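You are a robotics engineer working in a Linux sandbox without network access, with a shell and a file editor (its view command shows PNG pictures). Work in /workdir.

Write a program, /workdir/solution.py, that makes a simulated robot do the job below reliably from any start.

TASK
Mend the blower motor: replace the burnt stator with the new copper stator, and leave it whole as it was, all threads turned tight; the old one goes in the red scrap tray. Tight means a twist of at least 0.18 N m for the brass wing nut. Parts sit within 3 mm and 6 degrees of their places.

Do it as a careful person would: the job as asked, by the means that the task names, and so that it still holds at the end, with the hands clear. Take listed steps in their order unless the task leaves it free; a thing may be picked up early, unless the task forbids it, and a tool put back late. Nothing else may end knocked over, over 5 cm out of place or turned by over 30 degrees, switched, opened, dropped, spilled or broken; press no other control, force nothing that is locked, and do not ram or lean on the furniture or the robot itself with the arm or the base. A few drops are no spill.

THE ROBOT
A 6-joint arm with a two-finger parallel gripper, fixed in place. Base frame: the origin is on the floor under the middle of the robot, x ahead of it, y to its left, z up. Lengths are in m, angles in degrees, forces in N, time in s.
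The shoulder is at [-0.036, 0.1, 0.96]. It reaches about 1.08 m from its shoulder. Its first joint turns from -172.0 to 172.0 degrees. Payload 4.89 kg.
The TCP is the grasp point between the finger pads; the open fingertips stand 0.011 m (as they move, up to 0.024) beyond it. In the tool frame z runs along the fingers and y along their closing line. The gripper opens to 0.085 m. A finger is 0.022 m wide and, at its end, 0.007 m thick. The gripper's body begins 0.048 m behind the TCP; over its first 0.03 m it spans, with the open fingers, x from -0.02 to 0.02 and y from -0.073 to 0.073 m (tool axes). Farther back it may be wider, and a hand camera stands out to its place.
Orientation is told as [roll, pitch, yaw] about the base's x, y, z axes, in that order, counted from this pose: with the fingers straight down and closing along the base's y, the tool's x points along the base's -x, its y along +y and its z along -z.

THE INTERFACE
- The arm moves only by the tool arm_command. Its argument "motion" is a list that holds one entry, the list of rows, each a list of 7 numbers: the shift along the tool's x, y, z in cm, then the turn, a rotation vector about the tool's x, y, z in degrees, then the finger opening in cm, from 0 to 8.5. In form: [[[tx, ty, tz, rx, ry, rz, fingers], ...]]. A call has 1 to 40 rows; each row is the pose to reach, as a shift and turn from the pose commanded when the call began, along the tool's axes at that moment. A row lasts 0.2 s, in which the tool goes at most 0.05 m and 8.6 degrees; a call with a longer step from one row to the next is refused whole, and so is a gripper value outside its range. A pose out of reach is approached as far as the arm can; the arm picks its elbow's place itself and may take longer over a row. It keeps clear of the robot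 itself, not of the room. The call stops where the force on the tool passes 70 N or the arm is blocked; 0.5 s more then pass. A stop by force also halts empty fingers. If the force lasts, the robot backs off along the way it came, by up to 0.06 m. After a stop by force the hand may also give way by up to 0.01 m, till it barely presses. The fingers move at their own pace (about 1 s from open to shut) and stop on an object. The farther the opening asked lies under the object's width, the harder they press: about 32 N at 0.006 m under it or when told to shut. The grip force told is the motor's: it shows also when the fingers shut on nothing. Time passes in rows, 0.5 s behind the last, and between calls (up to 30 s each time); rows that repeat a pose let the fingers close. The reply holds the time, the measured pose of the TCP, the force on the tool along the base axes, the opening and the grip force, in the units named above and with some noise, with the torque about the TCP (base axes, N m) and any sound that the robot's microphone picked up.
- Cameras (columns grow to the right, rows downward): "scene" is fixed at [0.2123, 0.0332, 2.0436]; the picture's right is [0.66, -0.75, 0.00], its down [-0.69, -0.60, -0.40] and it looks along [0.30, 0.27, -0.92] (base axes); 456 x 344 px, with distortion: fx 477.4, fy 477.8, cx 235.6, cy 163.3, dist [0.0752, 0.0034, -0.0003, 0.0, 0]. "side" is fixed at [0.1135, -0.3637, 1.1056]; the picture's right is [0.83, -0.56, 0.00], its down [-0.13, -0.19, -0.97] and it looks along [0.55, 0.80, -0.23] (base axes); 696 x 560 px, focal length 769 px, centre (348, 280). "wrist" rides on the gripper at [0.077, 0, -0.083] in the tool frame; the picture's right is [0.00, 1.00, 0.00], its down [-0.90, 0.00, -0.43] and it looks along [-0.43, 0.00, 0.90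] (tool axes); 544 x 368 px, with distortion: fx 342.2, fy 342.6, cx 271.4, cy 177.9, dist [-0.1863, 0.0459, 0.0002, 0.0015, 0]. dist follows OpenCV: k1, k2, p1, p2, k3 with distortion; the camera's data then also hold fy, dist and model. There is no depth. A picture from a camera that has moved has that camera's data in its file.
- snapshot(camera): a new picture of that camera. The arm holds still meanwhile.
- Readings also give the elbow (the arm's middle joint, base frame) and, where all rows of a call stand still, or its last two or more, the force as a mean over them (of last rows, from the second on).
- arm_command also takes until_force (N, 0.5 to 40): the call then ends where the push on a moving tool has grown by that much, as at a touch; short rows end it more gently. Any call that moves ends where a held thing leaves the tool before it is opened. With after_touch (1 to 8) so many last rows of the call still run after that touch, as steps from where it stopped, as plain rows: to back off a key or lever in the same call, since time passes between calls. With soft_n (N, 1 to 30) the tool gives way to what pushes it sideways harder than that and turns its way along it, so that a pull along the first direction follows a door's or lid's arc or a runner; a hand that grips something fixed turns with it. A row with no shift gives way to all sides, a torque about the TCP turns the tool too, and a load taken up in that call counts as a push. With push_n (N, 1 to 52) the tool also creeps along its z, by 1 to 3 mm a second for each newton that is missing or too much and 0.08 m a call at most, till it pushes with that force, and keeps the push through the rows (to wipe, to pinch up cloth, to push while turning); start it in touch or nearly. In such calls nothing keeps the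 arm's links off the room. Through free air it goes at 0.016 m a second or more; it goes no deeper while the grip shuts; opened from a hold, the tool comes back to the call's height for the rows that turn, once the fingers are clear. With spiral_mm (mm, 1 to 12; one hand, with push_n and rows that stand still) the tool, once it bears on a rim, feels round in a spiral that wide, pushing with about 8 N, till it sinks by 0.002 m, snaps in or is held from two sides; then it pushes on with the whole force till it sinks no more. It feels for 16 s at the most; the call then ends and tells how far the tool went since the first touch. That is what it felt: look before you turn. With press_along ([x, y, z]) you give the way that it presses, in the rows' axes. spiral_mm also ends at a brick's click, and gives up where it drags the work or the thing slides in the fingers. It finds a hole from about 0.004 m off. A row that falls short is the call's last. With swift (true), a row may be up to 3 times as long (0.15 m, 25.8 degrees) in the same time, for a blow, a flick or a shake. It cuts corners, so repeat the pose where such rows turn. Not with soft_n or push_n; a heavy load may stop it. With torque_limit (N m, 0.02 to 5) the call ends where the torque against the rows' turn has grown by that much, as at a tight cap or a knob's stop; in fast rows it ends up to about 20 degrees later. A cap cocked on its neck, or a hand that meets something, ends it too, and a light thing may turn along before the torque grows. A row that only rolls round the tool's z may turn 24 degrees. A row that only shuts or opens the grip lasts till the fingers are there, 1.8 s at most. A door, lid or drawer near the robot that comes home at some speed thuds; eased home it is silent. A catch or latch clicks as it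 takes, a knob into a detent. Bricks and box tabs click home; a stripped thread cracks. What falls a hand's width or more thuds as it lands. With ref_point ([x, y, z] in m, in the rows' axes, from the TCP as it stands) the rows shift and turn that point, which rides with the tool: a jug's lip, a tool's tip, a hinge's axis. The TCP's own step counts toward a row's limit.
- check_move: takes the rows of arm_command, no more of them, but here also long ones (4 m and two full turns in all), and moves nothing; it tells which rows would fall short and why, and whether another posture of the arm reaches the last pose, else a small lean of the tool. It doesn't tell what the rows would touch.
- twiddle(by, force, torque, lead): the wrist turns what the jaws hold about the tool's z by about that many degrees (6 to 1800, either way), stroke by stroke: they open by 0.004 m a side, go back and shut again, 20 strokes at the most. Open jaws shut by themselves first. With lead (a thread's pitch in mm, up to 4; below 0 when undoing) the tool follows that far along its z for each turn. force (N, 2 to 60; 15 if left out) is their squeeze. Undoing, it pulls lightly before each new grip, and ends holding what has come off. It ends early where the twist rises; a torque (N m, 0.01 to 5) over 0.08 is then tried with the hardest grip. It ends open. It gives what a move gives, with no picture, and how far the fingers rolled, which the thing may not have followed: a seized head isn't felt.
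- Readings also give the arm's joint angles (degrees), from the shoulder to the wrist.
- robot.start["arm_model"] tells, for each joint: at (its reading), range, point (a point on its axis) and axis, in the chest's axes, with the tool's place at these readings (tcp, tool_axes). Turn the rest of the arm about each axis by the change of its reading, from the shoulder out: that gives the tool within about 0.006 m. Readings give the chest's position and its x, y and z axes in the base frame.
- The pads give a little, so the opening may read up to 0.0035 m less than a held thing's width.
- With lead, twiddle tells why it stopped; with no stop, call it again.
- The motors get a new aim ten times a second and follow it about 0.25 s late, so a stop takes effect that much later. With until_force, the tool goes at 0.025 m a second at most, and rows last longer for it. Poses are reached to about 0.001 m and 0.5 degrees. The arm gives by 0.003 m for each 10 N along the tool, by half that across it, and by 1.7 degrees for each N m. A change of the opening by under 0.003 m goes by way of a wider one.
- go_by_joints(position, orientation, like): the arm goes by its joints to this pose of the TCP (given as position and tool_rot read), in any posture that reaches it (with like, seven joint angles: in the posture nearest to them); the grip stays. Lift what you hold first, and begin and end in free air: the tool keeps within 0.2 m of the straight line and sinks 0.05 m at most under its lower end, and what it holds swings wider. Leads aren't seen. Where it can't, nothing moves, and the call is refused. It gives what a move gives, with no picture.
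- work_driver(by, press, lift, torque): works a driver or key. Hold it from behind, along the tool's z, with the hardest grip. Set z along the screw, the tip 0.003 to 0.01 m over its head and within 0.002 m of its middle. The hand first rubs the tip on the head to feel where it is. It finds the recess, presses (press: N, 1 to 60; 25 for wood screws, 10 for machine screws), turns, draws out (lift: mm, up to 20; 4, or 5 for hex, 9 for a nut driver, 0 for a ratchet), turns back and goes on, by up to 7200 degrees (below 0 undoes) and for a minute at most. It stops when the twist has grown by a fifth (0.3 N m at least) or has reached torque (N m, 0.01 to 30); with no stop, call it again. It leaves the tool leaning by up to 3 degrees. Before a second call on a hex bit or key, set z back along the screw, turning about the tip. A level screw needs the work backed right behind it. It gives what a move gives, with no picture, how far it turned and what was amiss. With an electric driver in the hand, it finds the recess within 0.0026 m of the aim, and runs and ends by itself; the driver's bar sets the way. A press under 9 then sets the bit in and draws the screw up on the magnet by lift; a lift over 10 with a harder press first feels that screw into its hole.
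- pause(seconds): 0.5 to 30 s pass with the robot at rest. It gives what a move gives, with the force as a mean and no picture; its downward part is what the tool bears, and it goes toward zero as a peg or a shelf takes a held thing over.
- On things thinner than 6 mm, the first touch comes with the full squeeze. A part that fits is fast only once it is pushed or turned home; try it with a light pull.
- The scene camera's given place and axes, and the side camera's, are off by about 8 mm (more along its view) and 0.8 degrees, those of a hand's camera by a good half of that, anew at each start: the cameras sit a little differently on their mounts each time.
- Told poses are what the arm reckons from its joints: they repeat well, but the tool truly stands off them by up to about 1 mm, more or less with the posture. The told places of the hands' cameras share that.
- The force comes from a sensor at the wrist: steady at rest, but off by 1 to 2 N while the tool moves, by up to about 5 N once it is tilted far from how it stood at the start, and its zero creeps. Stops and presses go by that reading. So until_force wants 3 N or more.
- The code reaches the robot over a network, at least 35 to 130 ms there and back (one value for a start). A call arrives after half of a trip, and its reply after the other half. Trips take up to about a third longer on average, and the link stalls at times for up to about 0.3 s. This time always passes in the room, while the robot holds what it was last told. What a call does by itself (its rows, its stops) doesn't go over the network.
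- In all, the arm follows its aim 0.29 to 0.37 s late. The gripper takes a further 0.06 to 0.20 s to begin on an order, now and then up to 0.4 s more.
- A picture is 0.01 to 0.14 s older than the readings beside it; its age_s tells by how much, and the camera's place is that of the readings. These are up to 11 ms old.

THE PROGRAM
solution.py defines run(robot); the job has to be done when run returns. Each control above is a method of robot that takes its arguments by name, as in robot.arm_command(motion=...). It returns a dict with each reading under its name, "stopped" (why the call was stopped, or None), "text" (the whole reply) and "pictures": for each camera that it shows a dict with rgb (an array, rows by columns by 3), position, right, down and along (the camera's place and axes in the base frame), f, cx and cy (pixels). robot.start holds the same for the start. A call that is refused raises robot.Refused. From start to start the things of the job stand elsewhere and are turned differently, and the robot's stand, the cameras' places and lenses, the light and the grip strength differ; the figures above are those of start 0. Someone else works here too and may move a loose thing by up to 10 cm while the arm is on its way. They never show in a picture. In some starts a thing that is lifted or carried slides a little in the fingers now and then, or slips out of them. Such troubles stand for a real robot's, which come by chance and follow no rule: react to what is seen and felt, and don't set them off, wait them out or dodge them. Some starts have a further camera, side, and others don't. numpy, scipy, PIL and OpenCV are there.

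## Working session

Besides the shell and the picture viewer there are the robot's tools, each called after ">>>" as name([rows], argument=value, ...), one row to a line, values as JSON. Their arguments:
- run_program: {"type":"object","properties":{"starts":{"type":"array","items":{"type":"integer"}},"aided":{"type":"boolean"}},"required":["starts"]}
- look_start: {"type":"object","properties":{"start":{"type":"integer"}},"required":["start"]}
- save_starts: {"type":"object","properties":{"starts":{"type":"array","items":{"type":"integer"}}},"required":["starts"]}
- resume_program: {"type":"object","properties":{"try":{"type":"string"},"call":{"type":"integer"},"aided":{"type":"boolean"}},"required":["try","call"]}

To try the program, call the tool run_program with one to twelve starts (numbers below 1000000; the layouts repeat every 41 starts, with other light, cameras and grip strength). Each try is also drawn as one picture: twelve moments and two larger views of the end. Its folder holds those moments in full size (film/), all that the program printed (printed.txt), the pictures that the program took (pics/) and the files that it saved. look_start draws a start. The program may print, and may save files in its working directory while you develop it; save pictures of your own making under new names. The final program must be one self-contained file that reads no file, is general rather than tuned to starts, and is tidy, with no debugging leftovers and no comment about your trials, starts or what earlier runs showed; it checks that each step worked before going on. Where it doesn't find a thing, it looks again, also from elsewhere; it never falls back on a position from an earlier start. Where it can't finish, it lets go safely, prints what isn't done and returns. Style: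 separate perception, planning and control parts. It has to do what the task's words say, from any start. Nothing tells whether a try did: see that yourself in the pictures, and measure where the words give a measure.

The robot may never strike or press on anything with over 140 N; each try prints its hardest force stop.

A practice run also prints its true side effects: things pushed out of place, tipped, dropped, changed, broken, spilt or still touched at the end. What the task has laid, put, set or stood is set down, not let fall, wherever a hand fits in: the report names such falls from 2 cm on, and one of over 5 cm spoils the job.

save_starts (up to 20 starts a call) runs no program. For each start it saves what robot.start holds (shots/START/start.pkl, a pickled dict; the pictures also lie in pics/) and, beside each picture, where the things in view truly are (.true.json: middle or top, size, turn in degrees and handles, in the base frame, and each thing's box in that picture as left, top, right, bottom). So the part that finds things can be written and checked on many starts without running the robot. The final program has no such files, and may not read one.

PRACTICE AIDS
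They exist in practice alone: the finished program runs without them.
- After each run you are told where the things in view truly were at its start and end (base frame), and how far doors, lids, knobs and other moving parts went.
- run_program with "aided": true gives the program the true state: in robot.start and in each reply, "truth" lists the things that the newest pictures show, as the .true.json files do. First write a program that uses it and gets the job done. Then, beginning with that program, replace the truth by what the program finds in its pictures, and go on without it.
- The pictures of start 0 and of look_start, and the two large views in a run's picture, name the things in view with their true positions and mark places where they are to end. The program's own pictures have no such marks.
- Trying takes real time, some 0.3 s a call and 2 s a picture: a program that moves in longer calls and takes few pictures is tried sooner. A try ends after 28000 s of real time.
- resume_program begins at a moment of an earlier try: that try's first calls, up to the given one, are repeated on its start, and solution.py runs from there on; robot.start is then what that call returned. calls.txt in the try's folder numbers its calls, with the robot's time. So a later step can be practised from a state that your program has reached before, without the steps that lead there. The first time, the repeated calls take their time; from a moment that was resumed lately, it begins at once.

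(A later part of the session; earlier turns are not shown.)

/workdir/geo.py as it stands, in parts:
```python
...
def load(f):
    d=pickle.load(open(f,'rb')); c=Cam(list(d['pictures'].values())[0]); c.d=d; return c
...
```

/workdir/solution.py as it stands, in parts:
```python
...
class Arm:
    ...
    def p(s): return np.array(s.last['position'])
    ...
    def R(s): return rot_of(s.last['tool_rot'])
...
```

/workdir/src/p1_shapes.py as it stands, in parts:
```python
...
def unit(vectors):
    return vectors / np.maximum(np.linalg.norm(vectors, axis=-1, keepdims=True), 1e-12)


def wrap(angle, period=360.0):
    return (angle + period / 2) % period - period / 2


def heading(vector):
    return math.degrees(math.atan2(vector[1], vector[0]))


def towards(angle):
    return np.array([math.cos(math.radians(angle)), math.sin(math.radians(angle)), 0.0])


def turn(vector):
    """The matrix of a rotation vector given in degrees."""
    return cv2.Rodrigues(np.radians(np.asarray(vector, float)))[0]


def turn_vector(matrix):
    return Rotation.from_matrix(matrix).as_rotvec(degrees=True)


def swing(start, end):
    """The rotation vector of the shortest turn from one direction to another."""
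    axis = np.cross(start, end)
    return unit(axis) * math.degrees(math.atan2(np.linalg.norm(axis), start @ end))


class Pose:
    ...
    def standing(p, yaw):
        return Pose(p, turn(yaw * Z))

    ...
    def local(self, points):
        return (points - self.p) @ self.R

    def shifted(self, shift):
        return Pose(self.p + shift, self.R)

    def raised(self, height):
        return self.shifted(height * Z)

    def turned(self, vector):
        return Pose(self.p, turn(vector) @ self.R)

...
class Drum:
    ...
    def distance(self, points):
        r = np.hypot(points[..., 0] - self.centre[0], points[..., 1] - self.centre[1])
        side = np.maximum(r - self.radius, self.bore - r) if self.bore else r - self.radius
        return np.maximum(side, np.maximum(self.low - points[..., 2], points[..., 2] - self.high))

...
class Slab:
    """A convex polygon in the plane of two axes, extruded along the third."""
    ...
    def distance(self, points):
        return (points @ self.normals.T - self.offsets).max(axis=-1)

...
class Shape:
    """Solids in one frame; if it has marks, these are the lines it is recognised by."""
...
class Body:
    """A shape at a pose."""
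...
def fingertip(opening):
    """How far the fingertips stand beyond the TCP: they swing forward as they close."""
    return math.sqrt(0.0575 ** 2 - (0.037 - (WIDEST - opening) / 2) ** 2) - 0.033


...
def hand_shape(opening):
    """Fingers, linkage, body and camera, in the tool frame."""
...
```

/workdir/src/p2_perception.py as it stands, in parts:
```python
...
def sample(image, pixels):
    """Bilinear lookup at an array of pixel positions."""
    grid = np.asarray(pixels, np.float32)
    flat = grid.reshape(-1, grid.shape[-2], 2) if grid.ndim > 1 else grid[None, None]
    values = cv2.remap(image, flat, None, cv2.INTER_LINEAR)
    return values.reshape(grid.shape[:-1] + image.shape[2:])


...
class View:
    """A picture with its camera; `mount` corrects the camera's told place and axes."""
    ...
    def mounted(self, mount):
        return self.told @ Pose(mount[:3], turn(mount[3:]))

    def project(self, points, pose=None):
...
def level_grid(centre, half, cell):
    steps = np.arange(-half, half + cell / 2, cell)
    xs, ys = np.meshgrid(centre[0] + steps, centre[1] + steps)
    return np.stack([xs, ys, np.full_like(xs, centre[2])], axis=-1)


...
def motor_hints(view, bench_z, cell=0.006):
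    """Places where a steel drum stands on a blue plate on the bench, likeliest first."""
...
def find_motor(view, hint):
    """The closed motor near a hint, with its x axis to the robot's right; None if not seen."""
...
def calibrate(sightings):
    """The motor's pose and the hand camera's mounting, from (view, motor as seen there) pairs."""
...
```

```bash
cd /workdir
cat > src/p3_planning.py <<'E'


# ======================================================================================
# Planning: reach, clearance, grasps, parking places and paths
# ======================================================================================

FINGERS_DOWN = np.diag([-1.0, 1.0, -1.0])
ROLL_LIMIT = 165


def hand_pose(p, yaw, lean=(0, 0, 0)):
    """Fingers down, with the camera on the side opposite to `yaw`; then leant over."""
    return Pose(p, turn(lean) @ turn(yaw * Z) @ FINGERS_DOWN)


def lean_and_yaw(hand):
    lean = swing(-Z, hand.axis)
    return lean, heading(-(turn(-lean) @ hand.R)[:, 0])


class Kinematics:
    """The arm's geometry, read from its model."""

    def __init__(self, start):
        model = start["arm_model"]
        point, axis = np.array(model["point"]), np.array(model["axis"])
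        tcp = np.array(model["tcp"])

        def between(a, b):
            return np.linalg.norm(np.cross(point[b] - point[a], unit(axis[a])))

        self.base = np.r_[point[0, :2], point[1, 2]] + start["chest position"]
        self.span = between(1, 3) + between(3, 4)
        self.sideways = (point[6] - point[0]) @ axis[1]
        self.wrist = between(6, 5)
        self.tool = abs((tcp - point[5]) @ axis[6])

    def swivel(self, p):
        """The first joint's angle with the wrist over a point."""
        offset = p - self.base
        return heading(offset) - math.degrees(
            math.asin(min(1, self.sideways / max(math.hypot(*offset[:2]), 1e-6))))

    def posture(self, hand):
        """Spare reach, the last joint's angle, and the middles of the wrist's housings."""
        third = hand.p - self.tool * hand.axis
        across = towards(self.swivel(third) + 90)
        back = unit(np.cross(across, hand.axis))
        second = third + self.wrist * back
        first = second - self.sideways * across
        roll = math.degrees(math.atan2(np.cross(back, hand.R[:, 0]) @ hand.axis, back @ hand.R[:, 0]))
        return self.span - np.linalg.norm(first - self.base), roll, np.array([first, second, third])

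    def reaches(self, hand, spare=0.002):
        left, roll, _ = self.posture(hand)
        return spare <= left < 0.5 and abs(roll) <= ROLL_LIMIT

    def outward(self, p):
        return unit((p - self.base) * (1, 1, 0))

    def within_reach(self, hand, spare=0.004):
        """The pose, drawn in towards the robot as far as its reach demands."""
        for _ in range(4):
            lack = spare - self.posture(hand)[0]
            if lack > 0:
                hand = hand.shifted(-1.05 * lack * self.outward(hand.p))
        return hand

    def path(self, start, goal, pace, turn_pace=8.0):
        """Rows from one pose to another, eased at both ends; the wrist keeps off its stop."""
        (lean_a, yaw_a), (lean_b, yaw_b) = lean_and_yaw(start), lean_and_yaw(goal)
        swivel_a, swivel_b = (self.swivel(pose.p - self.tool * pose.axis) for pose in (start, goal))
        roll = wrap(swivel_b - swivel_a) + wrap(yaw_b - swivel_b) - wrap(yaw_a - swivel_a)
        length = max(np.linalg.norm(goal.p - start.p) / pace,
                     (abs(roll) + np.linalg.norm(lean_b - lean_a)) / turn_pace)
        count = math.ceil(length + 1.2) if length > 0.7 else 1
        speeds = np.minimum(1, 0.4 * np.minimum(np.arange(count) + 1, np.arange(count, 0, -1)))
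        while speeds.sum() < length:
            speeds = np.insert(speeds, len(speeds) // 2, 1)
        return [hand_pose(start.p + s * (goal.p - start.p), yaw_a + s * roll,
                          lean_a + s * (lean_b - lean_a)) for s in np.cumsum(speeds) / speeds.sum()]


@lru_cache(maxsize=None)
def skin(shape):
    """Points on a shape's edges, a few millimetres apart."""
    points = np.vstack([np.vstack([solid.corners, solid.edges[:, :3]]) for solid in shape.solids])
    return points[np.unique(np.round(points / 0.004), axis=0, return_index=True)[1]]


def gap(first, second, enough=0.03):
    """The least distance between two bodies, if it is under `enough`."""
    least = enough
    for a, b in ((first, second), (second, first)):
        points = a.pose @ skin(a.shape)
        points = points[np.linalg.norm(points - b.middle, axis=1) < b.shape.radius + enough]
        if len(points):
            least = min(least, b.distance(points).min())
    return least


LEAFLET = Shape([Slab([(0.148, 0), (0.32, 0), (0.32, 0.27), (0.265, 0.27)], Y, Z, -0.23, 0.23)])


class Workplace:
    """What is known of the bench and of the things on it."""

    CELL = 0.005

    def __init__(self, kinematics, motor):
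        self.kinematics, self.motor = kinematics, motor
        self.bodies = {"base": Body(BASE, motor), "leaflet": Body(LEAFLET, motor)}
        self.grid = level_grid(motor.p, 0.45, self.CELL)
        self.bare = np.zeros(self.grid.shape[:2], bool)

    def note_bare_bench(self, view):
        self.bare |= sample(bare_bench(view), view.project(self.grid)) > 0.5

    def others(self, *names):
        return [body for name, body in self.bodies.items() if name not in names]

    def clearance(self, hand, opening, without=(), load=None):
        """The least gap from the hand and its load to other things; below 0 on a collision."""
        body = Body(hand_shape(round(opening, 3)), hand)
        housings = self.kinematics.posture(hand)[2]
        floor = min((hand @ body.shape.corners)[:, 2].min(), housings[:, 2].min() - 0.08)
        if floor < self.motor.p[2] + 0.001:
            return floor - self.motor.p[2] - 0.001
        movers = [body] + ([Body(load.shape, hand @ load.pose)] if load else [])
        return min(min(other.distance(housings).min() - 0.07, *(gap(m, other) for m in movers))
                   for other in self.others(*without))

    def clear_way(self, start, goal, opening, without=(), load=None, margin=0.005):
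        rows = self.kinematics.path(start, goal, 0.015, 15)
        return all(self.kinematics.reaches(row, 0) and
                   self.clearance(row, opening, without, load) >= margin for row in rows)

    def open_spots(self, radius, without=()):
        """Points with bare bench all round, and how far that reaches."""
        room = cv2.distanceTransform(np.uint8(self.bare), cv2.DIST_L2, 5)[::2, ::2] * self.CELL
        spots, room = self.grid[::2, ::2][room > radius], room[room > radius]
        for body in self.others(*without):
            room = np.minimum(room, body.distance(spots + 0.006 * Z))
        return spots[room > radius], room[room > radius]
E
cat >> src/p2_perception.py <<'E'


def bare_bench(view):
    """Where a picture shows nothing but the bench's top."""
    light = view.tones.light
    flat = cv2.dilate(light, np.ones((3, 3))) - cv2.erode(light, np.ones((3, 3))) < 0.16
    return np.float32((view.tones.bench * view.open > 0.5) & flat)
E
cat > src/p4_control.py <<'E'


# ======================================================================================
# Control: moving, feeling, gripping and turning
# ======================================================================================

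class Stuck(Exception):
    """The job cannot go on."""


class Slipped(Exception):
    """The part has left the fingers."""


class Arm:
    """Keeps track of the commanded pose, which the rows of each call are counted from."""

    SQUEEZE = 0.006
    STIFFNESS_ALONG = 3300.0
    STIFFNESS_ACROSS = 6700.0

    def __init__(self, robot):
        self.robot = robot
        self.kinematics = Kinematics(robot.start)
        self.reply = robot.start
        self.aim = self.pose
        self.opening = min(self.width, WIDEST)
        self.held_width = None

    @property
    def pose(self):
        axes = Rotation.from_euler("xyz", self.reply["tool_rot"], degrees=True).as_matrix()
        return Pose(self.reply["position"], axes @ FINGERS_DOWN)

    @property
    def width(self):
        return self.reply["width"]

    def send(self, rows, **limits):
        """Runs (pose, opening) rows. Returns why they stopped early, if they did."""
        for first in range(0, len(rows), 40):
            batch, origin = rows[first:first + 40], self.aim
            motion = [[*(100 * origin.local(pose.p)), *turn_vector(origin.R.T @ pose.R), 100 * opening]
                      for pose, opening in batch]
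            self.reply = self.robot.arm_command(motion=[np.round(motion, 5).tolist()], **limits)
            self.aim, self.opening = batch[-1]
            stopped = self.reply["stopped"]
            if stopped or "push_n" in limits:
                self.aim = self.pose
            if self.held_width and self.width < self.held_width - min(0.003, self.held_width / 2):
                self.held_width = None
                raise Slipped
            if stopped:
                return stopped
        return None

    def move(self, *goals, opening=None, pace=0.04, settle=1):
        """Goes through free air by way of the given poses."""
        opening = self.opening if opening is None else opening
        poses = [self.aim]
        for goal in goals:
            poses += self.kinematics.path(poses[-1], goal, pace)
        poses += poses[-1:] * settle
        return not self.send([(pose, opening) for pose in poses[1:]])

    def feel(self, goal, force=4.0, pace=0.004):
        """Goes straight to a pose unless something is met. Returns whether it met something."""
        start = self.aim
        poses = self.kinematics.path(start, goal, pace)
        if not self.send([(pose, self.opening) for pose in poses], until_force=force):
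            return False
        way = unit(goal.p - start.p)
        if np.linalg.norm(np.cross(self.pose.p - start.p, way)) < 0.002:
            self.aim = Pose(start.p + way * ((self.pose.p - start.p) @ way), goal.R)
        return True

    def force(self):
        """The mean force on the tool at rest."""
        self.send([(self.aim, self.opening)] * 2)
        return np.array(self.reply.get("mean force", self.reply["wrist_force"]))

    def twist(self, readings=3):
        """The mean torque about the vertical at rest."""
        values = []
        for _ in range(readings):
            self.send([(self.aim, self.opening)])
            values.append(self.reply["torque"][2])
        return float(np.mean(values))

    def open(self, opening):
        self.held_width = None
        self.send([(self.aim, min(opening, WIDEST))])

    def grip(self, width, tolerance):
        """Closes on a thing of the given width. Returns whether it is held."""
        self.open(max(0.0, width - tolerance - self.SQUEEZE))
        if abs(self.width - width) <= tolerance and self.reply["finger_force"] > 8:
            self.held_width = self.width
        return self.held_width is not None

    def look(self, mount):
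        hand = Body(hand_shape(round(max(self.width, 0.0), 3)), self.pose)
        return View(self.robot.snapshot(camera="wrist")["pictures"]["wrist"], mount, hand)

    def look_from_above(self):
        return View(self.robot.snapshot(camera="scene")["pictures"]["scene"])
E
cat > dbg.py <<'E'


# ---- development harness (never part of the final file)
import pickle as _pk, traceback as _tb, time as _time
_LOG=open('log.txt','w'); _T0=_time.process_time()
np.set_printoptions(precision=4,suppress=True,linewidth=200)
def log(*a): print(*a,file=_LOG,flush=True)
def truth(name,reply=None):
    return [t for t in (reply or Spy.last).get('truth',[]) if name in t['name']]
class Spy:
    last=None; n=0; tag=''
    def __init__(s,r): s.r=r; s.start=r.start; s.Refused=r.Refused; s.tape=[('start',{},r.start)]; Spy.last=r.start; Spy.me=s
    def __getattr__(s,name):
        def f(**k):
            out=getattr(s.r,name)(**k); Spy.n+=1; s.tape.append((name,k,out,Spy.tag))
            if name=='snapshot': log(f'  {Spy.n} snap',k['camera'],Spy.tag)
            elif name!='check_move':
                Spy.last=out
                log(f'  {Spy.n} t{out["time_s"]:.0f}',len(k['motion'][0]) if 'motion' in k else name,{a:round(b,3) for a,b in k.items() if a!='motion' and np.isscalar(b)} or '',out['position'],out['tool_rot'],'F',out.get('mean force',out['wrist_force']),'Tz',out['torque'][2],'w',out['width'],out['finger_force'],(out['stopped'] or '')[:60],out.get('sound','') or '')
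            return out
        return f
def harness(body):
    def run(robot):
        spy=Spy(robot)
        try: body(spy)
        except Exception: log(_tb.format_exc()); print(_tb.format_exc()[-900:])
        finally:
            _pk.dump(spy.tape,open('tape.pkl','wb')); print('calls',Spy.n,'t',Spy.last.get('time_s'),'cpu %.0f'%(_time.process_time()-_T0))
    return run
E
cat > build.sh <<'E'
#!/bin/sh
cd /workdir; cat src/p[0-9]_*.py "$@" > solution.py; python3 -m py_compile solution.py && wc -l solution.py
E
chmod +x build.sh
cat > t5.py <<'E'
exec(open('dev.py').read())
d=pickle.load(open('shots/8/start.pkl','rb')); K=Kinematics(d); print(K.__dict__)
h=hand_pose(d['position'],0); print(K.posture(h),d['joint angles'],K.swivel(h.p))
for z in (0.863,0.868,0.882): print(K.posture(hand_pose([0.68,0.677,z],0))[0], K.posture(hand_pose([0.68,0.677,z],0,-2*np.cross(Z,K.outward(np.array([.68,.677,0])))))[0])
print(K.posture(hand_pose([0.68,0.63,0.927],0))[0])
W=Workplace(K,Pose.standing([0.68,0.63,0.735],-90)); t0=time.time()
for i in range(100): c=W.clearance(hand_pose([0.58,0.63,0.77],i),0.03)
print(c,(time.time()-t0)/100,len(skin(hand_shape(0.03))),len(skin(BASE)))
E
python3 t5.py
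```

```text
{'base': array([0.0601, 0.    , 0.96  ]), 'span': np.float64(0.8170045914735822), 'sideways': np.float64(0.1339533), 'wrist': np.float64(0.10003640693125378), 'tool': np.float64(0.24206866)}
(np.float64(0.2857582962565174), 40.547976498033414, array([[0.3196, 0.222 , 1.367 ],
       [0.2325, 0.3238, 1.367 ],
       [0.3085, 0.3888, 1.367 ]])) [40.5, -6.8, 0.0, 99.0, 92.2, 90.0, 40.5] 40.54797649803342
-0.003986180070618461 0.004994765009446067
-0.004884411714039194 0.0041087566060589165
-0.007555567666272189 0.0014699554569437279
0.01565601684861706
0.008711157823957913 0.0014484882354736327 1158 640
```

```bash
cd /workdir && python3 - <<'E'
s=open('src/p3_planning.py').read()
s=s.replace('''def lean_and_yaw(hand):''','''def tips_at(point, yaw, width, lean=(0, 0, 0)):
    """The hand's pose with its fingertips, shut on a width, at a point."""
    hand = hand_pose(point, yaw, lean)
    return hand.shifted(-fingertip(width) * hand.axis)


def lean_and_yaw(hand):''')
s=s.replace('''        self.tool = abs((tcp - point[5]) @ axis[6])
''','''        self.tool = abs((tcp - point[5]) @ axis[6])
        self.camera = read_pose(start).inverse @ View(start["pictures"]["wrist"]).pose
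''')
s=s.replace('''class Kinematics:''','''def read_pose(reply):
    axes = Rotation.from_euler("xyz", reply["tool_rot"], degrees=True).as_matrix()
    return Pose(reply["position"], axes @ FINGERS_DOWN)


class Kinematics:''')
s=s.replace('''    def path(self, start''','''    def viewpoint(self, target, distance, yaw=0.0, pitch=0.0):
        """A pose that has the hand camera look at a point; `yaw` counts from the way out to it."""
        yaw += heading(self.outward(target))
        hand = hand_pose((0, 0, 0), yaw, pitch * towards(yaw + 90))
        return self.within_reach(hand.shifted(target - hand @ self.camera @ (distance * Z)))

    def lean_to_reach(self, hand):
        """The least outward lean of the fingers that brings a pose within reach."""
        lack = max(0.0, 0.001 - self.posture(hand)[0])
        return np.cross(self.outward(hand.p), Z) * math.degrees(lack / (self.tool + 0.03))

    def path(self, start''')
s=s.replace('''    def open_spots(''','''    def route(self, start, goal, opening, without=(), load=None):
        """The lowest clear way found from one pose to another, as a list of poses, or None."""
        line = [start] + self.kinematics.path(start, goal, 0.005, 2)
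        margin = min(0.008, *(self.clearance(end, opening, without, load) - 0.001
                              for end in (start, goal)))
        ways = [[]]
        for lift in (0, 0.02, 0.045, 0.075, 0.11, 0.15):
            height = max(start.p[2], goal.p[2]) + lift
            for shares in ([0.5], [0.25], [0.75], [0], [1], [0, 0.6], [0.4, 1], [0, 1]):
                stops = [line[round(share * (len(line) - 1))] for share in shares]
                ways.append([self.kinematics.within_reach(stop.raised(height - stop.p[2]), 0.001)
                             for stop in stops])
        for way in ways:
            poses = [start, *way, goal]
            if all(self.clear_way(a, b, opening, without, load, margin)
                   for a, b in zip(poses, poses[1:])):
                return poses[1:]
        return None

    def open_spots(''')
s=s.replace("""        rows = self.kinematics.path(start, goal, 0.015, 15)
        return all(self.kinematics.reaches(row, 0) and
                   self.clearance(row, opening, without, load) >= margin for row in rows)
""","""        rows = self.kinematics.path(start, goal, 0.012, 12)
        return all(self.kinematics.reaches(row, -0.001) and
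                   self.clearance(row, opening, without, load) >= margin for row in rows)
""")
s+='''
    def parking_place(self, name, load, hand, lanes=()):
        """The hand's pose for standing its load near by on the bench, off the given lanes."""
        radius = np.linalg.norm(load.shape.corners[:, :2], axis=1).max()
        spots, room = self.open_spots(radius + 0.012, [name])
        part = hand @ load.pose
        cost = np.linalg.norm((spots - part.p)[:, :2], axis=1)
        cost += 2 * np.maximum(0, radius + 0.045 - room)
        cost += 2 * np.maximum(0, self.motor.local(spots)[:, 1])
        for start, end in lanes:
            way = (end - start)[:2]
            share = np.clip((spots - start)[:, :2] @ way / (way @ way), 0, 1)
            aside = np.linalg.norm((spots - start)[:, :2] - np.outer(share, way), axis=1)
            cost += np.maximum(0, radius + 0.07 - aside)
        level = part.turned(swing(part.axis, Z))
        for spot in spots[np.argsort(cost)]:
            for yaw in (0, 30, -30, 60, -60, 90, -90):
                goal = Pose(spot, level.R).turned(yaw * Z) @ load.pose.inverse
                if (self.kinematics.reaches(goal.raised(0.06), 0.012)
                        and self.clearance(goal, 0.04, [name]) > 0.012):
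                    return goal
        return None
'''
open('src/p3_planning.py','w').write(s)
s=open('src/p4_control.py').read()
s=s.replace('''        axes = Rotation.from_euler("xyz", self.reply["tool_rot"], degrees=True).as_matrix()
        return Pose(self.reply["position"], axes @ FINGERS_DOWN)
''','''        return read_pose(self.reply)
''')
s+='''

class NutTurner:
    """Turns a wing nut on its stud in half turns, letting go for the way back."""

    OPEN = 0.036
    STRADDLE = 0.009
    PLAY = 0.0008
    TORQUE = 0.27

    def __init__(self, arm, stud, wings):
        self.arm, self.stud = arm, np.array(stud, float)
        self.height = NUT_HUB + self.PLAY
        top = tips_at(self.stud + (self.height + THREAD_LENGTH + 0.003) * Z, 0, 0)
        self.lean = arm.kinematics.lean_to_reach(top)
        self.ahead = arm.kinematics.swivel(self.stud)
        self.wings = wings
        self.yaw = self.ahead + wrap(wings - self.ahead, 180)

    def hand(self, yaw=None, lift=0.0):
        return tips_at(self.stud + (self.height + lift) * Z, self.yaw if yaw is None else yaw,
                       WING_THICKNESS, self.lean)

    def sweep(self, by, opening, step=22.5):
        """Rows that turn the hand; with shut fingers, it follows the thread."""
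        count = math.ceil(abs(by) / step - 1e-6)
        rows = []
        for _ in range(count):
            self.yaw += by / count
            self.height += 0 if opening else THREAD_PITCH * by / count / 360
            rows.append((self.hand(), opening))
        return rows + [(self.hand(), opening)]

    def regrip(self, direction):
        """Rows that let go and take the wings again half a turn back."""
        rows = [(self.hand(), self.OPEN)] + self.sweep(-180 * direction, self.OPEN)
        return rows + [(self.hand(), 0.0)]

    def find_hub(self):
        """Lowers the fingers astride the wings onto the hub. Returns its height over the seat."""
        if not self.arm.feel(self.hand(lift=-0.004), force=3, pace=0.0015):
            return None
        pressed = max(0.0, self.arm.force()[2]) / Arm.STIFFNESS_ALONG
        tips = self.arm.pose @ (fingertip(self.arm.width) * Z)
        self.height = tips[2] + pressed - self.stud[2] + self.PLAY
        self.arm.move(self.hand())
        return self.height - self.PLAY - NUT_HUB

    def is_held_down(self):
        """Pulls at the gripped nut to see whether the thread holds it."""
        before = self.arm.force()[2]
        self.arm.move(self.hand(lift=0.0025))
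        held = self.arm.force()[2] < before - 3
        if held:
            self.arm.move(self.hand())
        return held
'''
open('src/p4_control.py','w').write(s)
E
cat > exA.py <<'E'


def survey(arm):
    K=arm.kinematics; mount=np.zeros(6)
    hint=motor_hints(View(arm.robot.start['pictures']['scene']),0.735)[0]
    arm.move(K.viewpoint(hint+0.03*Z,0.45),opening=WIDEST); Spy.tag='over'; over=arm.look(mount)
    motor=find_motor(over,hint); S=[(over,motor)]; Spy.tag='cal'
    for yaw,pitch,side in ((0,0,0.06),(90,0,0),(0,25,0),(-90,0,0),(0,0,-0.06)):
        t=motor.p+0.075*Z+side*np.cross(Z,K.outward(motor.p))
        arm.move(K.viewpoint(t,0.21 if not pitch else 0.24,yaw,pitch)); v=arm.look(mount); m=find_motor(v,motor.p)
        if m is not None: S.append((v,m))
    motor,share,mount=calibrate(S); over.pose=over.mounted(mount)
    t=truth('shield')[0]; off=motor.p-[*t['centre'][:2],0.735]
    log('CAL',len(S),off*1000,wrap(motor.yaw-t['yaw']),share,mount)
    W=Workplace(K,motor); W.note_bare_bench(over)
    return W,mount,off
def body(robot):
    arm=Arm(robot); K=arm.kinematics
    W,mount,off=survey(arm); M=W.motor
    for side in SIDES:
        stud=M@np.array([side*STUD_SPACING,0,NUT_SEAT]); T=NutTurner(arm,stud,M.yaw); log('NUT',side,stud,T.lean)
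        if T.yaw>T.ahead-20: T.yaw-=180
        arm.move(K.within_reach(T.hand(lift=0.045)),opening=T.STRADDLE); arm.move(T.hand(lift=0.012)); arm.force()
        log('hub',T.find_hub())
        arm.send([(T.hand(),0)]); arm.force()
        for k in range(20):
            arm.send(T.sweep(180,0)); log('stroke',k,arm.pose.p-arm.aim.p,[ (t['centre'],t['yaw']) for t in truth('nut')])
            if k>=10 and not T.is_held_down(): break
            arm.send(T.regrip(1))
        Spy.tag='held'; arm.look(mount)
        arm.move(T.hand(lift=-0.001))
        for k in range(20):
            why=arm.send(T.sweep(-180,0,22.5 if k<9 else 5),torque_limit=0.08); log('back',k,why,[ (t['centre'],t['yaw']) for t in truth('nut')])
            if why: break
            arm.send(T.regrip(-1))
        log(arm.reply['text'])
        T.yaw=T.ahead+wrap(lean_and_yaw(arm.pose)[1]-T.ahead)
        for k in range(12):
            tw=arm.twist(); log('twist',round(T.yaw,1),tw,[ (t['centre'],t['yaw']) for t in truth('nut')])
            if tw>(0.27 if side==1 else 0.2): break
            arm.send(T.sweep(-3,0))
        arm.open(0.02); log('open twist',arm.twist()); arm.move(K.within_reach(T.hand(lift=0.05)))
run=harness(body)
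E
./build.sh dbg.py exA.py
```

```text
1030 solution.py
```

>>> run_program(starts=[0,8,5], aided=true)

```text
start 0: the program ran to its end; ended at 519 s after 210 calls; force stops 0; side effects: none; picture: runs/017_start0/film.png
truly, at the start (base frame, m): new copper stator middle [0.73, 0.301, 0.754], turned -39.0 degrees; motor rotor middle [0.68, 0.43, 0.818], turned -90.0 degrees; motor end shield middle [0.68, 0.43, 0.821], turned -90.0 degrees; brass wing nut middle [0.68, 0.477, 0.837], turned -90.0 degrees; brass wing nut middle [0.68, 0.383, 0.837], turned -90.0 degrees; burnt stator middle [0.68, 0.43, 0.797], turned -90.0 degrees; motor scrap top [0.59, 0.155, 0.739], turned -94.0 degrees
truly, at the end (base frame, m): new copper stator middle [0.73, 0.301, 0.754], turned -39.0 degrees; motor rotor middle [0.68, 0.43, 0.818], turned -90.0 degrees; motor end shield middle [0.68, 0.43, 0.821], turned -90.0 degrees; brass wing nut middle [0.68, 0.477, 0.837], turned -96.0 degrees; brass wing nut middle [0.68, 0.383, 0.837], turned -105.0 degrees; burnt stator middle [0.68, 0.43, 0.797], turned -90.0 degrees; motor scrap top [0.59, 0.155, 0.739], turned -94.0 degrees; rotor block middle [0.765, 0.595, 0.747], turned -90.0 degrees; blower motor leaflet middle [0.938, 0.429, 0.868], turned -92.0 degrees; red scrap tray middle [0.59, 0.155, 0.749], turned -94.0 degrees
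calls 210 t 519.4 cpu 2

start 8: the program ran to its end; ended at 540 s after 212 calls; force stops 0; side effects: none; picture: runs/017_start8/film.png
truly, at the start (base frame, m): new copper stator middle [0.638, 0.517, 0.754], turned -153.0 degrees; motor rotor middle [0.68, 0.63, 0.818], turned -90.0 degrees; motor end shield middle [0.68, 0.63, 0.821], turned -90.0 degrees; brass wing nut middle [0.68, 0.677, 0.837], turned -90.0 degrees; brass wing nut middle [0.68, 0.583, 0.837], turned -90.0 degrees; burnt stator middle [0.68, 0.63, 0.797], turned -90.0 degrees; motor scrap top [0.605, 0.345, 0.739], turned -89.0 degrees
truly, at the end (base frame, m): new copper stator middle [0.638, 0.517, 0.754], turned -153.0 degrees; motor rotor middle [0.68, 0.63, 0.818], turned -90.0 degrees; motor end shield middle [0.68, 0.63, 0.821], turned -90.0 degrees; brass wing nut middle [0.68, 0.677, 0.837], turned -95.0 degrees; brass wing nut middle [0.68, 0.583, 0.837], turned 74.0 degrees; burnt stator middle [0.68, 0.63, 0.797], turned -90.0 degrees; motor scrap top [0.605, 0.345, 0.739], turned -89.0 degrees; rotor block middle [0.765, 0.795, 0.747], turned -90.0 degrees; blower motor leaflet middle [0.941, 0.617, 0.868], turned -89.0 degrees; red scrap tray middle [0.605, 0.345, 0.749], turned -89.0 degrees
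calls 212 t 539.7 cpu 2

start 5: the program ran to its end; ended at 521 s after 240 calls; force stops 0; side effects: none; picture: runs/017_start5/film.png
truly, at the start (base frame, m): new copper stator middle [0.268, -0.771, 0.754], turned -176.0 degrees; motor rotor middle [0.38, -0.73, 0.818], turned 180.0 degrees; motor end shield middle [0.38, -0.73, 0.821], turned -180.0 degrees; brass wing nut middle [0.427, -0.73, 0.837], turned -180.0 degrees; brass wing nut middle [0.333, -0.73, 0.837], turned -180.0 degrees; burnt stator middle [0.38, -0.73, 0.797], turned -180.0 degrees; motor scrap top [0.14, -0.708, 0.739], turned -169.0 degrees
truly, at the end (base frame, m): new copper stator middle [0.268, -0.771, 0.754], turned -176.0 degrees; motor rotor middle [0.38, -0.73, 0.818], turned 180.0 degrees; motor end shield middle [0.38, -0.73, 0.821], turned -180.0 degrees; brass wing nut middle [0.427, -0.73, 0.838], turned 7.0 degrees; brass wing nut middle [0.333, -0.73, 0.838], turned 136.0 degrees; burnt stator middle [0.38, -0.73, 0.797], turned -180.0 degrees; motor scrap top [0.14, -0.708, 0.739], turned -169.0 degrees; rotor block middle [0.545, -0.815, 0.747], turned -180.0 degrees; blower motor leaflet middle [0.259, -0.934, 0.868], turned 177.0 degrees; red scrap tray middle [0.14, -0.708, 0.749], turned -169.0 degrees
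calls 240 t 520.6 cpu 3
```

```bash
cd /workdir && sed -n 1,32p runs/017_start0/log.txt | cut -c1-190; echo ...; sed -n '/^stroke 10/,/^back 1 /p' runs/017_start0/log.txt | cut -c1-170 | head -36; echo ...; sed -n '/^back 10/,/^open twist/p' runs/017_start0/log.txt | grep -v "^  [0-9]* t[0-9]* 1 " | cut -c1-260 | head -44
```

```text
  1 t3 11  [0.5763, 0.3987, 1.0886] [0.2, -0.1, 37.7] F [0.5, 0.3, -0.2] Tz -0.01 w 0.0852 0.0  
  2 snap wrist over
  3 t6 8  [0.6346, 0.4724, 0.9181] [0.2, -0.1, 39.4] F [0.6, -1.1, -0.2] Tz -0.01 w 0.0852 0.2  
  4 snap wrist cal
  5 t9 14  [0.6862, 0.4203, 0.9178] [0.0, -0.1, 124.7] F [-0.2, 0.6, 0.0] Tz 0.01 w 0.0852 0.2  
  6 snap wrist cal
  7 t14 17  [0.6959, 0.4418, 0.9441] [0.2, 25.0, 35.0] F [-0.6, -0.9, -0.6] Tz -0.02 w 0.0852 0.0  
  8 snap wrist cal
  9 t18 17  [0.6711, 0.4416, 0.9183] [-0.2, 0.1, -55.1] F [0.2, -0.7, 0.7] Tz 0.0 w 0.0852 0.0  
  10 snap wrist cal
  11 t22 14  [0.7023, 0.3753, 0.9178] [0.2, 0.2, 30.3] F [0.6, 0.1, -0.5] Tz 0.0 w 0.0852 0.1  
  12 snap wrist cal
CAL 6 [-0.541  -0.0521 -0.3001] -0.013249663247648868 0.9142569303512573 [-0.0038 -0.0045  0.0022 -0.4049  0.3322  0.2369]
NUT 1 [0.6794 0.3829 0.8287] [ 0. -0.  0.]
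  13 t26 18  [0.6794, 0.383, 0.9082] [-0.1, 0.0, -89.9] F [0.8, -1.1, 0.0] Tz -0.01 w 0.0083 0.1  
  14 t28 4  [0.6793, 0.3829, 0.8755] [-0.1, 0.0, -89.9] F [0.1, -0.8, 0.5] Tz 0.0 w 0.0083 0.1  
  15 t29 2  [0.6793, 0.3829, 0.8756] [-0.1, 0.0, -89.9] F [0.09, -0.85, 0.61] Tz 0.01 w 0.0083 0.2  
  16 t32 13 {'until_force': 3} [0.6791, 0.3826, 0.8619] [-0.1, 0.0, -89.9] F [-0.1, -0.3, 0.8] Tz 0.0 w 0.0083 0.0 stopped in row 13: the force on the tool changed by as much  
  17 t34 2  [0.6791, 0.3826, 0.8619] [-0.1, 0.0, -89.9] F [0.07, -0.31, 0.78] Tz -0.01 w 0.0083 0.0  
  18 t35 2  [0.6791, 0.3828, 0.8629] [-0.1, 0.0, -89.9] F [0.2, -1.0, 0.1] Tz -0.01 w 0.0083 0.1  
hub -4.7698556001054757e-05
  19 t36 1  [0.6801, 0.3826, 0.8632] [0.1, 0.0, -89.9] F [2.21, -0.68, 0.43] Tz -0.04 w 0.0032 28.1  
  20 t37 2  [0.6801, 0.3826, 0.8632] [0.1, 0.0, -89.9] F [2.82, -0.52, 0.6] Tz -0.05 w 0.0032 28.3  
  21 t40 9  [0.68, 0.3827, 0.8637] [-0.2, -0.1, 89.9] F [0.7, -1.1, 2.2] Tz -0.04 w 0.0032 27.9  
stroke 0 [ 0.0006 -0.0002  0.0005] [([0.68, 0.477, 0.837], -90.0), ([0.68, 0.383, 0.838], 90.0)]
  22 t44 11  [0.6801, 0.3828, 0.8633] [-0.1, -0.1, -90.0] F [1.19, -1.26, 0.04] Tz -0.05 w 0.0032 27.4  
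  23 t47 9  [0.68, 0.3827, 0.8639] [0.0, 0.0, 90.1] F [2.4, -2.2, 0.2] Tz -0.05 w 0.0032 27.4  
stroke 1 [ 0.0006 -0.0002  0.0003] [([0.68, 0.477, 0.837], -90.0), ([0.68, 0.383, 0.838], -90.0)]
  24 t52 11  [0.6801, 0.383, 0.8636] [-0.2, 0.0, -90.0] F [1.47, -0.43, 0.02] Tz 0.02 w 0.0032 27.5  
  25 t54 9  [0.68, 0.3825, 0.864] [0.0, 0.0, 90.1] F [1.6, -2.2, -0.2] Tz -0.05 w 0.0032 27.5  
stroke 2 [ 0.0006 -0.0004 -0.    ] [([0.68, 0.477, 0.837], -90.0), ([0.68, 0.383, 0.839], 90.0)]
  26 t58 11  [0.68, 0.3832, 0.8638] [-0.1, -0.1, -90.0] F [1.11, -0.49, -0.3] Tz 0.02 w 0.0032 27.6  
...
stroke 10 [ 0.0006 -0.0004 -0.0001] [([0.68, 0.477, 0.837], -90.0), ([0.68, 0.383, 0.842], 90.0)]
  42 t112 2  [0.68, 0.3825, 0.8671] [0.1, 0.0, 90.3] F [2.59, -2.35, 0.11] Tz -0.06 w 0.0032 27.2  
  43 t113 2  [0.68, 0.3825, 0.8671] [0.1, 0.1, 90.3] F [3.6, -2.0, -5.8] Tz -0.07 w 0.0032 27.7  
  44 t114 2  [0.68, 0.3825, 0.8671] [0.1, 0.1, 90.3] F [3.59, -1.75, -5.83] Tz -0.07 w 0.0032 27.1  
  45 t115 2  [0.68, 0.3825, 0.8671] [0.1, 0.1, 90.3] F [2.0, -2.3, 0.2] Tz -0.05 w 0.0032 27.2  
  46 t120 11  [0.6798, 0.3831, 0.8668] [0.0, 0.0, -90.1] F [1.61, -0.24, -0.14] Tz -0.02 w 0.0032 27.4  
  47 t122 9  [0.6795, 0.3828, 0.8672] [-0.1, 0.1, 90.2] F [1.9, -2.5, -0.2] Tz 0.0 w 0.0032 28.1  
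stroke 11 [ 0.0001 -0.0001 -0.0004] [([0.68, 0.477, 0.837], -90.0), ([0.68, 0.383, 0.842], -90.0)]
  48 t123 2  [0.6795, 0.3828, 0.8672] [-0.1, 0.1, 90.1] F [2.31, -2.67, -0.08] Tz 0.0 w 0.0032 27.6  
  49 t124 2  [0.6795, 0.3829, 0.8698] [0.0, 0.0, 90.0] F [0.5, -1.2, -0.9] Tz 0.01 w 0.0032 27.6  
  50 t125 2  [0.6794, 0.383, 0.8698] [0.0, 0.0, 89.9] F [0.36, -1.23, -0.84] Tz -0.01 w 0.0032 28.2  
  51 snap wrist held
  52 t127 2  [0.6796, 0.3828, 0.8675] [0.0, 0.0, 89.9] F [1.1, -1.1, 1.2] Tz 0.0 w 0.0032 26.9  
  53 t130 9 {'torque_limit': 0.08} [0.6799, 0.3832, 0.8671] [0.0, 0.0, -90.3] F [2.6, 1.2, -0.7] Tz 0.04 w 0.0032 27.6  
back 0 None [([0.68, 0.477, 0.837], -90.0), ([0.68, 0.383, 0.842], 90.0)]
  54 t134 11  [0.6801, 0.3824, 0.8669] [0.2, 0.0, 90.2] F [1.64, -1.26, -0.19] Tz 0.0 w 0.0032 27.5  
  55 t137 9 {'torque_limit': 0.08} [0.68, 0.3832, 0.8663] [-0.1, 0.0, -90.4] F [2.4, 1.4, 0.1] Tz 0.04 w 0.0032 27.7  
back 1 None [([0.68, 0.477, 0.837], -90.0), ([0.68, 0.383, 0.841], -90.0)]
stroke 10 [ 0.0004 -0.0002 -0.0001] [([0.68, 0.477, 0.842], 90.0), ([0.68, 0.383, 0.837], -105.0)]
  149 t367 2  [0.6799, 0.4767, 0.867] [-0.1, 0.1, 90.2] F [2.09, -2.6, -0.63] Tz -0.05 w 0.0032 27.9  
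  150 t368 2  [0.6799, 0.4767, 0.867] [-0.1, 0.1, 90.2] F [2.7, -2.4, -4.2] Tz -0.04 w 0.0032 27.7  
  151 t369 2  [0.6799, 0.4767, 0.867] [-0.1, 0.1, 90.2] F [2.66, -2.36, -4.29] Tz -0.03 w 0.0032 27.1  
  152 t370 2  [0.6799, 0.4767, 0.867] [-0.1, 0.1, 90.2] F [1.7, -2.3, -0.4] Tz -0.03 w 0.0032 27.9  
  153 t375 11  [0.68, 0.4774, 0.8668] [0.1, 0.1, -89.9] F [1.26, -0.32, 0.34] Tz 0.01 w 0.0032 27.3  
  154 t377 9  [0.6796, 0.4769, 0.8672] [-0.1, 0.2, 90.2] F [1.4, -1.5, -0.1] Tz 0.01 w 0.0032 28.1  
stroke 11 [ 0.0001 -0.     -0.0003] [([0.68, 0.477, 0.842], -90.0), ([0.68, 0.383, 0.837], -105.0)]
  155 t378 2  [0.6796, 0.477, 0.8672] [-0.1, 0.2, 90.0] F [1.58, -1.93, -0.23] Tz 0.0 w 0.0032 27.4  
  156 t379 2  [0.6794, 0.4769, 0.87] [0.0, 0.1, 90.0] F [0.0, -0.1, -0.9] Tz -0.01 w 0.0032 28.1  
  157 t380 2  [0.6794, 0.4769, 0.8699] [0.0, 0.1, 90.0] F [-0.03, -0.03, -0.66] Tz -0.03 w 0.0032 27.5  
  158 snap wrist held
  159 t382 2  [0.6796, 0.4766, 0.8672] [0.0, 0.1, 90.0] F [0.9, -0.5, 0.9] Tz 0.0 w 0.0032 27.4  
  160 t385 9 {'torque_limit': 0.08} [0.6799, 0.4775, 0.8667] [0.1, 0.0, -90.3] F [3.2, 1.7, -0.7] Tz 0.02 w 0.0032 27.3  
back 0 None [([0.68, 0.477, 0.842], 90.0), ([0.68, 0.383, 0.837], -105.0)]
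  161 t389 11  [0.6799, 0.477, 0.8671] [0.0, -0.2, 90.2] F [1.55, 0.08, -0.34] Tz -0.02 w 0.0032 27.5  
  162 t392 9 {'torque_limit': 0.08} [0.6799, 0.4771, 0.8667] [0.0, -0.2, -90.0] F [1.9, -2.3, 0.0] Tz 0.05 w 0.0032 27.7  
back 1 None [([0.68, 0.477, 0.841], -90.0), ([0.68, 0.383, 0.837], -105.0)]
...
back 10 None [([0.68, 0.477, 0.837], -90.0), ([0.68, 0.383, 0.838], 90.0)]
  74 t223 11  [0.6798, 0.383, 0.8632] [-0.3, 0.1, 90.1] F [1.43, -0.21, 0.39] Tz 0.01 w 0.0032 27.4  
  75 t237 37 {'torque_limit': 0.08} [0.6798, 0.3827, 0.8634] [0.2, -0.1, -81.5] F [0.8, -0.7, 0.4] Tz -0.1 w 0.0032 27.6 stopped in row 35: the torque grew by the amount asked; the  
back 11 stopped in row 35: the torque grew by the amount asked; the commanded pose is now the measured one [([0.68, 0.477, 0.837], -90.0), ([0.68, 0.383, 0.838], -82.0)]
time_s: 236.8
position: [0.6798, 0.3827, 0.8634]
tool_rot: [0.2, -0.1, -81.5]
wrist_force: [0.8, -0.7, 0.4]
torque: [0.04, 0.01, -0.1]
width: 0.0032
finger_force: 27.6
joint angles: [21.1, 39.3, 0.0, 78.7, 118.1, 90.2, 102.7]
elbow: [0.308, 0.1042, 1.2889]
joints allow a turn about the tool's z of: [70.0, -270.0]
chest position: [-0.0, 0.0, 0.96]
chest axes: [[1.0, 0.0, 0.0], [0.0, 1.0, 0.0], [0.0, 0.0, 1.0]]
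stopped in row 35: the torque grew by the amount asked; the commanded pose is now the measured one
twist -81.5 -0.06 [([0.68, 0.477, 0.837], -90.0), ([0.68, 0.383, 0.838], -82.0)]
  79 t241 2  [0.6798, 0.3828, 0.8634] [0.3, -0.2, -84.0] F [2.1, -3.3, 2.1] Tz 0.08 w 0.0032 28.1  
twist -84.5 0.08333333333333333 [([0.68, 0.477, 0.837], -90.0), ([0.68, 0.383, 0.838], -84.0)]
  83 t244 2  [0.6799, 0.3827, 0.8634] [0.1, -0.1, -87.4] F [1.9, -3.1, 2.4] Tz 0.14 w 0.0032 27.6  
twist -87.5 0.12666666666666668 [([0.68, 0.477, 0.837], -90.0), ([0.68, 0.383, 0.838], -87.0)]
  87 t248 2  [0.6798, 0.3827, 0.8634] [0.3, 0.0, -90.3] F [1.9, -2.8, 2.5] Tz 0.15 w 0.0032 27.9  
twist -90.5 0.14666666666666667 [([0.68, 0.477, 0.837], -90.0), ([0.68, 0.383, 0.837], -90.0)]
  91 t252 2  [0.6798, 0.3827, 0.8634] [0.3, 0.0, -93.2] F [0.1, -1.1, 2.9] Tz 0.2 w 0.0032 28.2  
twist -93.5 0.20000000000000004 [([0.68, 0.477, 0.837], -90.0), ([0.68, 0.383, 0.837], -93.0)]
  95 t256 2  [0.6797, 0.3827, 0.8634] [0.4, 0.0, -96.0] F [2.0, -2.6, 1.9] Tz 0.23 w 0.0036 27.7  
twist -96.5 0.18333333333333335 [([0.68, 0.477, 0.837], -90.0), ([0.68, 0.383, 0.837], -95.0)]
  99 t260 2  [0.6798, 0.3827, 0.8634] [0.3, 0.0, -99.0] F [2.2, -3.1, 1.6] Tz 0.27 w 0.0036 27.8  
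twist -99.5 0.22999999999999998 [([0.68, 0.477, 0.837], -90.0), ([0.68, 0.383, 0.837], -98.0)]
  103 t264 2  [0.6797, 0.3827, 0.8634] [0.3, 0.0, -101.8] F [1.4, -1.6, 2.1] Tz 0.31 w 0.0036 27.3  
twist -102.5 0.24333333333333332 [([0.68, 0.477, 0.837], -90.0), ([0.68, 0.383, 0.837], -101.0)]
  107 t268 2  [0.6797, 0.3827, 0.8634] [0.4, 0.0, -104.5] F [1.6, -2.1, 1.9] Tz 0.3 w 0.0036 27.9  
twist -105.5 0.25 [([0.68, 0.477, 0.837], -90.0), ([0.68, 0.383, 0.837], -104.0)]
  111 t272 2  [0.6798, 0.3826, 0.8634] [0.1, 0.1, -107.4] F [1.9, -2.6, 3.4] Tz 0.55 w 0.0041 28.4  
twist -108.5 0.54 [([0.68, 0.477, 0.837], -90.0), ([0.68, 0.383, 0.837], -105.0)]
open twist -0.013333333333333334
back 10 None [([0.68, 0.477, 0.838], 90.0), ([0.68, 0.383, 0.837], -105.0)]
  181 t480 11  [0.6799, 0.477, 0.8632] [-0.2, -0.1, 90.2] F [1.08, -0.25, 0.15] Tz 0.02 w 0.0032 28.2  
  182 t492 37 {'torque_limit': 0.08} [0.68, 0.4764, 0.8633] [0.1, -0.1, -82.6] F [1.8, 0.1, 0.2] Tz -0.08 w 0.0032 27.5 stopped in row 36: the torque grew by the amount asked; the  
back 11 stopped in row 36: the torque grew by the amount asked; the commanded pose is now the measured one [([0.68, 0.477, 0.838], -83.0), ([0.68, 0.383, 0.837], -105.0)]
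time_s: 491.6
position: [0.68, 0.4764, 0.8633]
tool_rot: [0.1, -0.1, -82.6]
```

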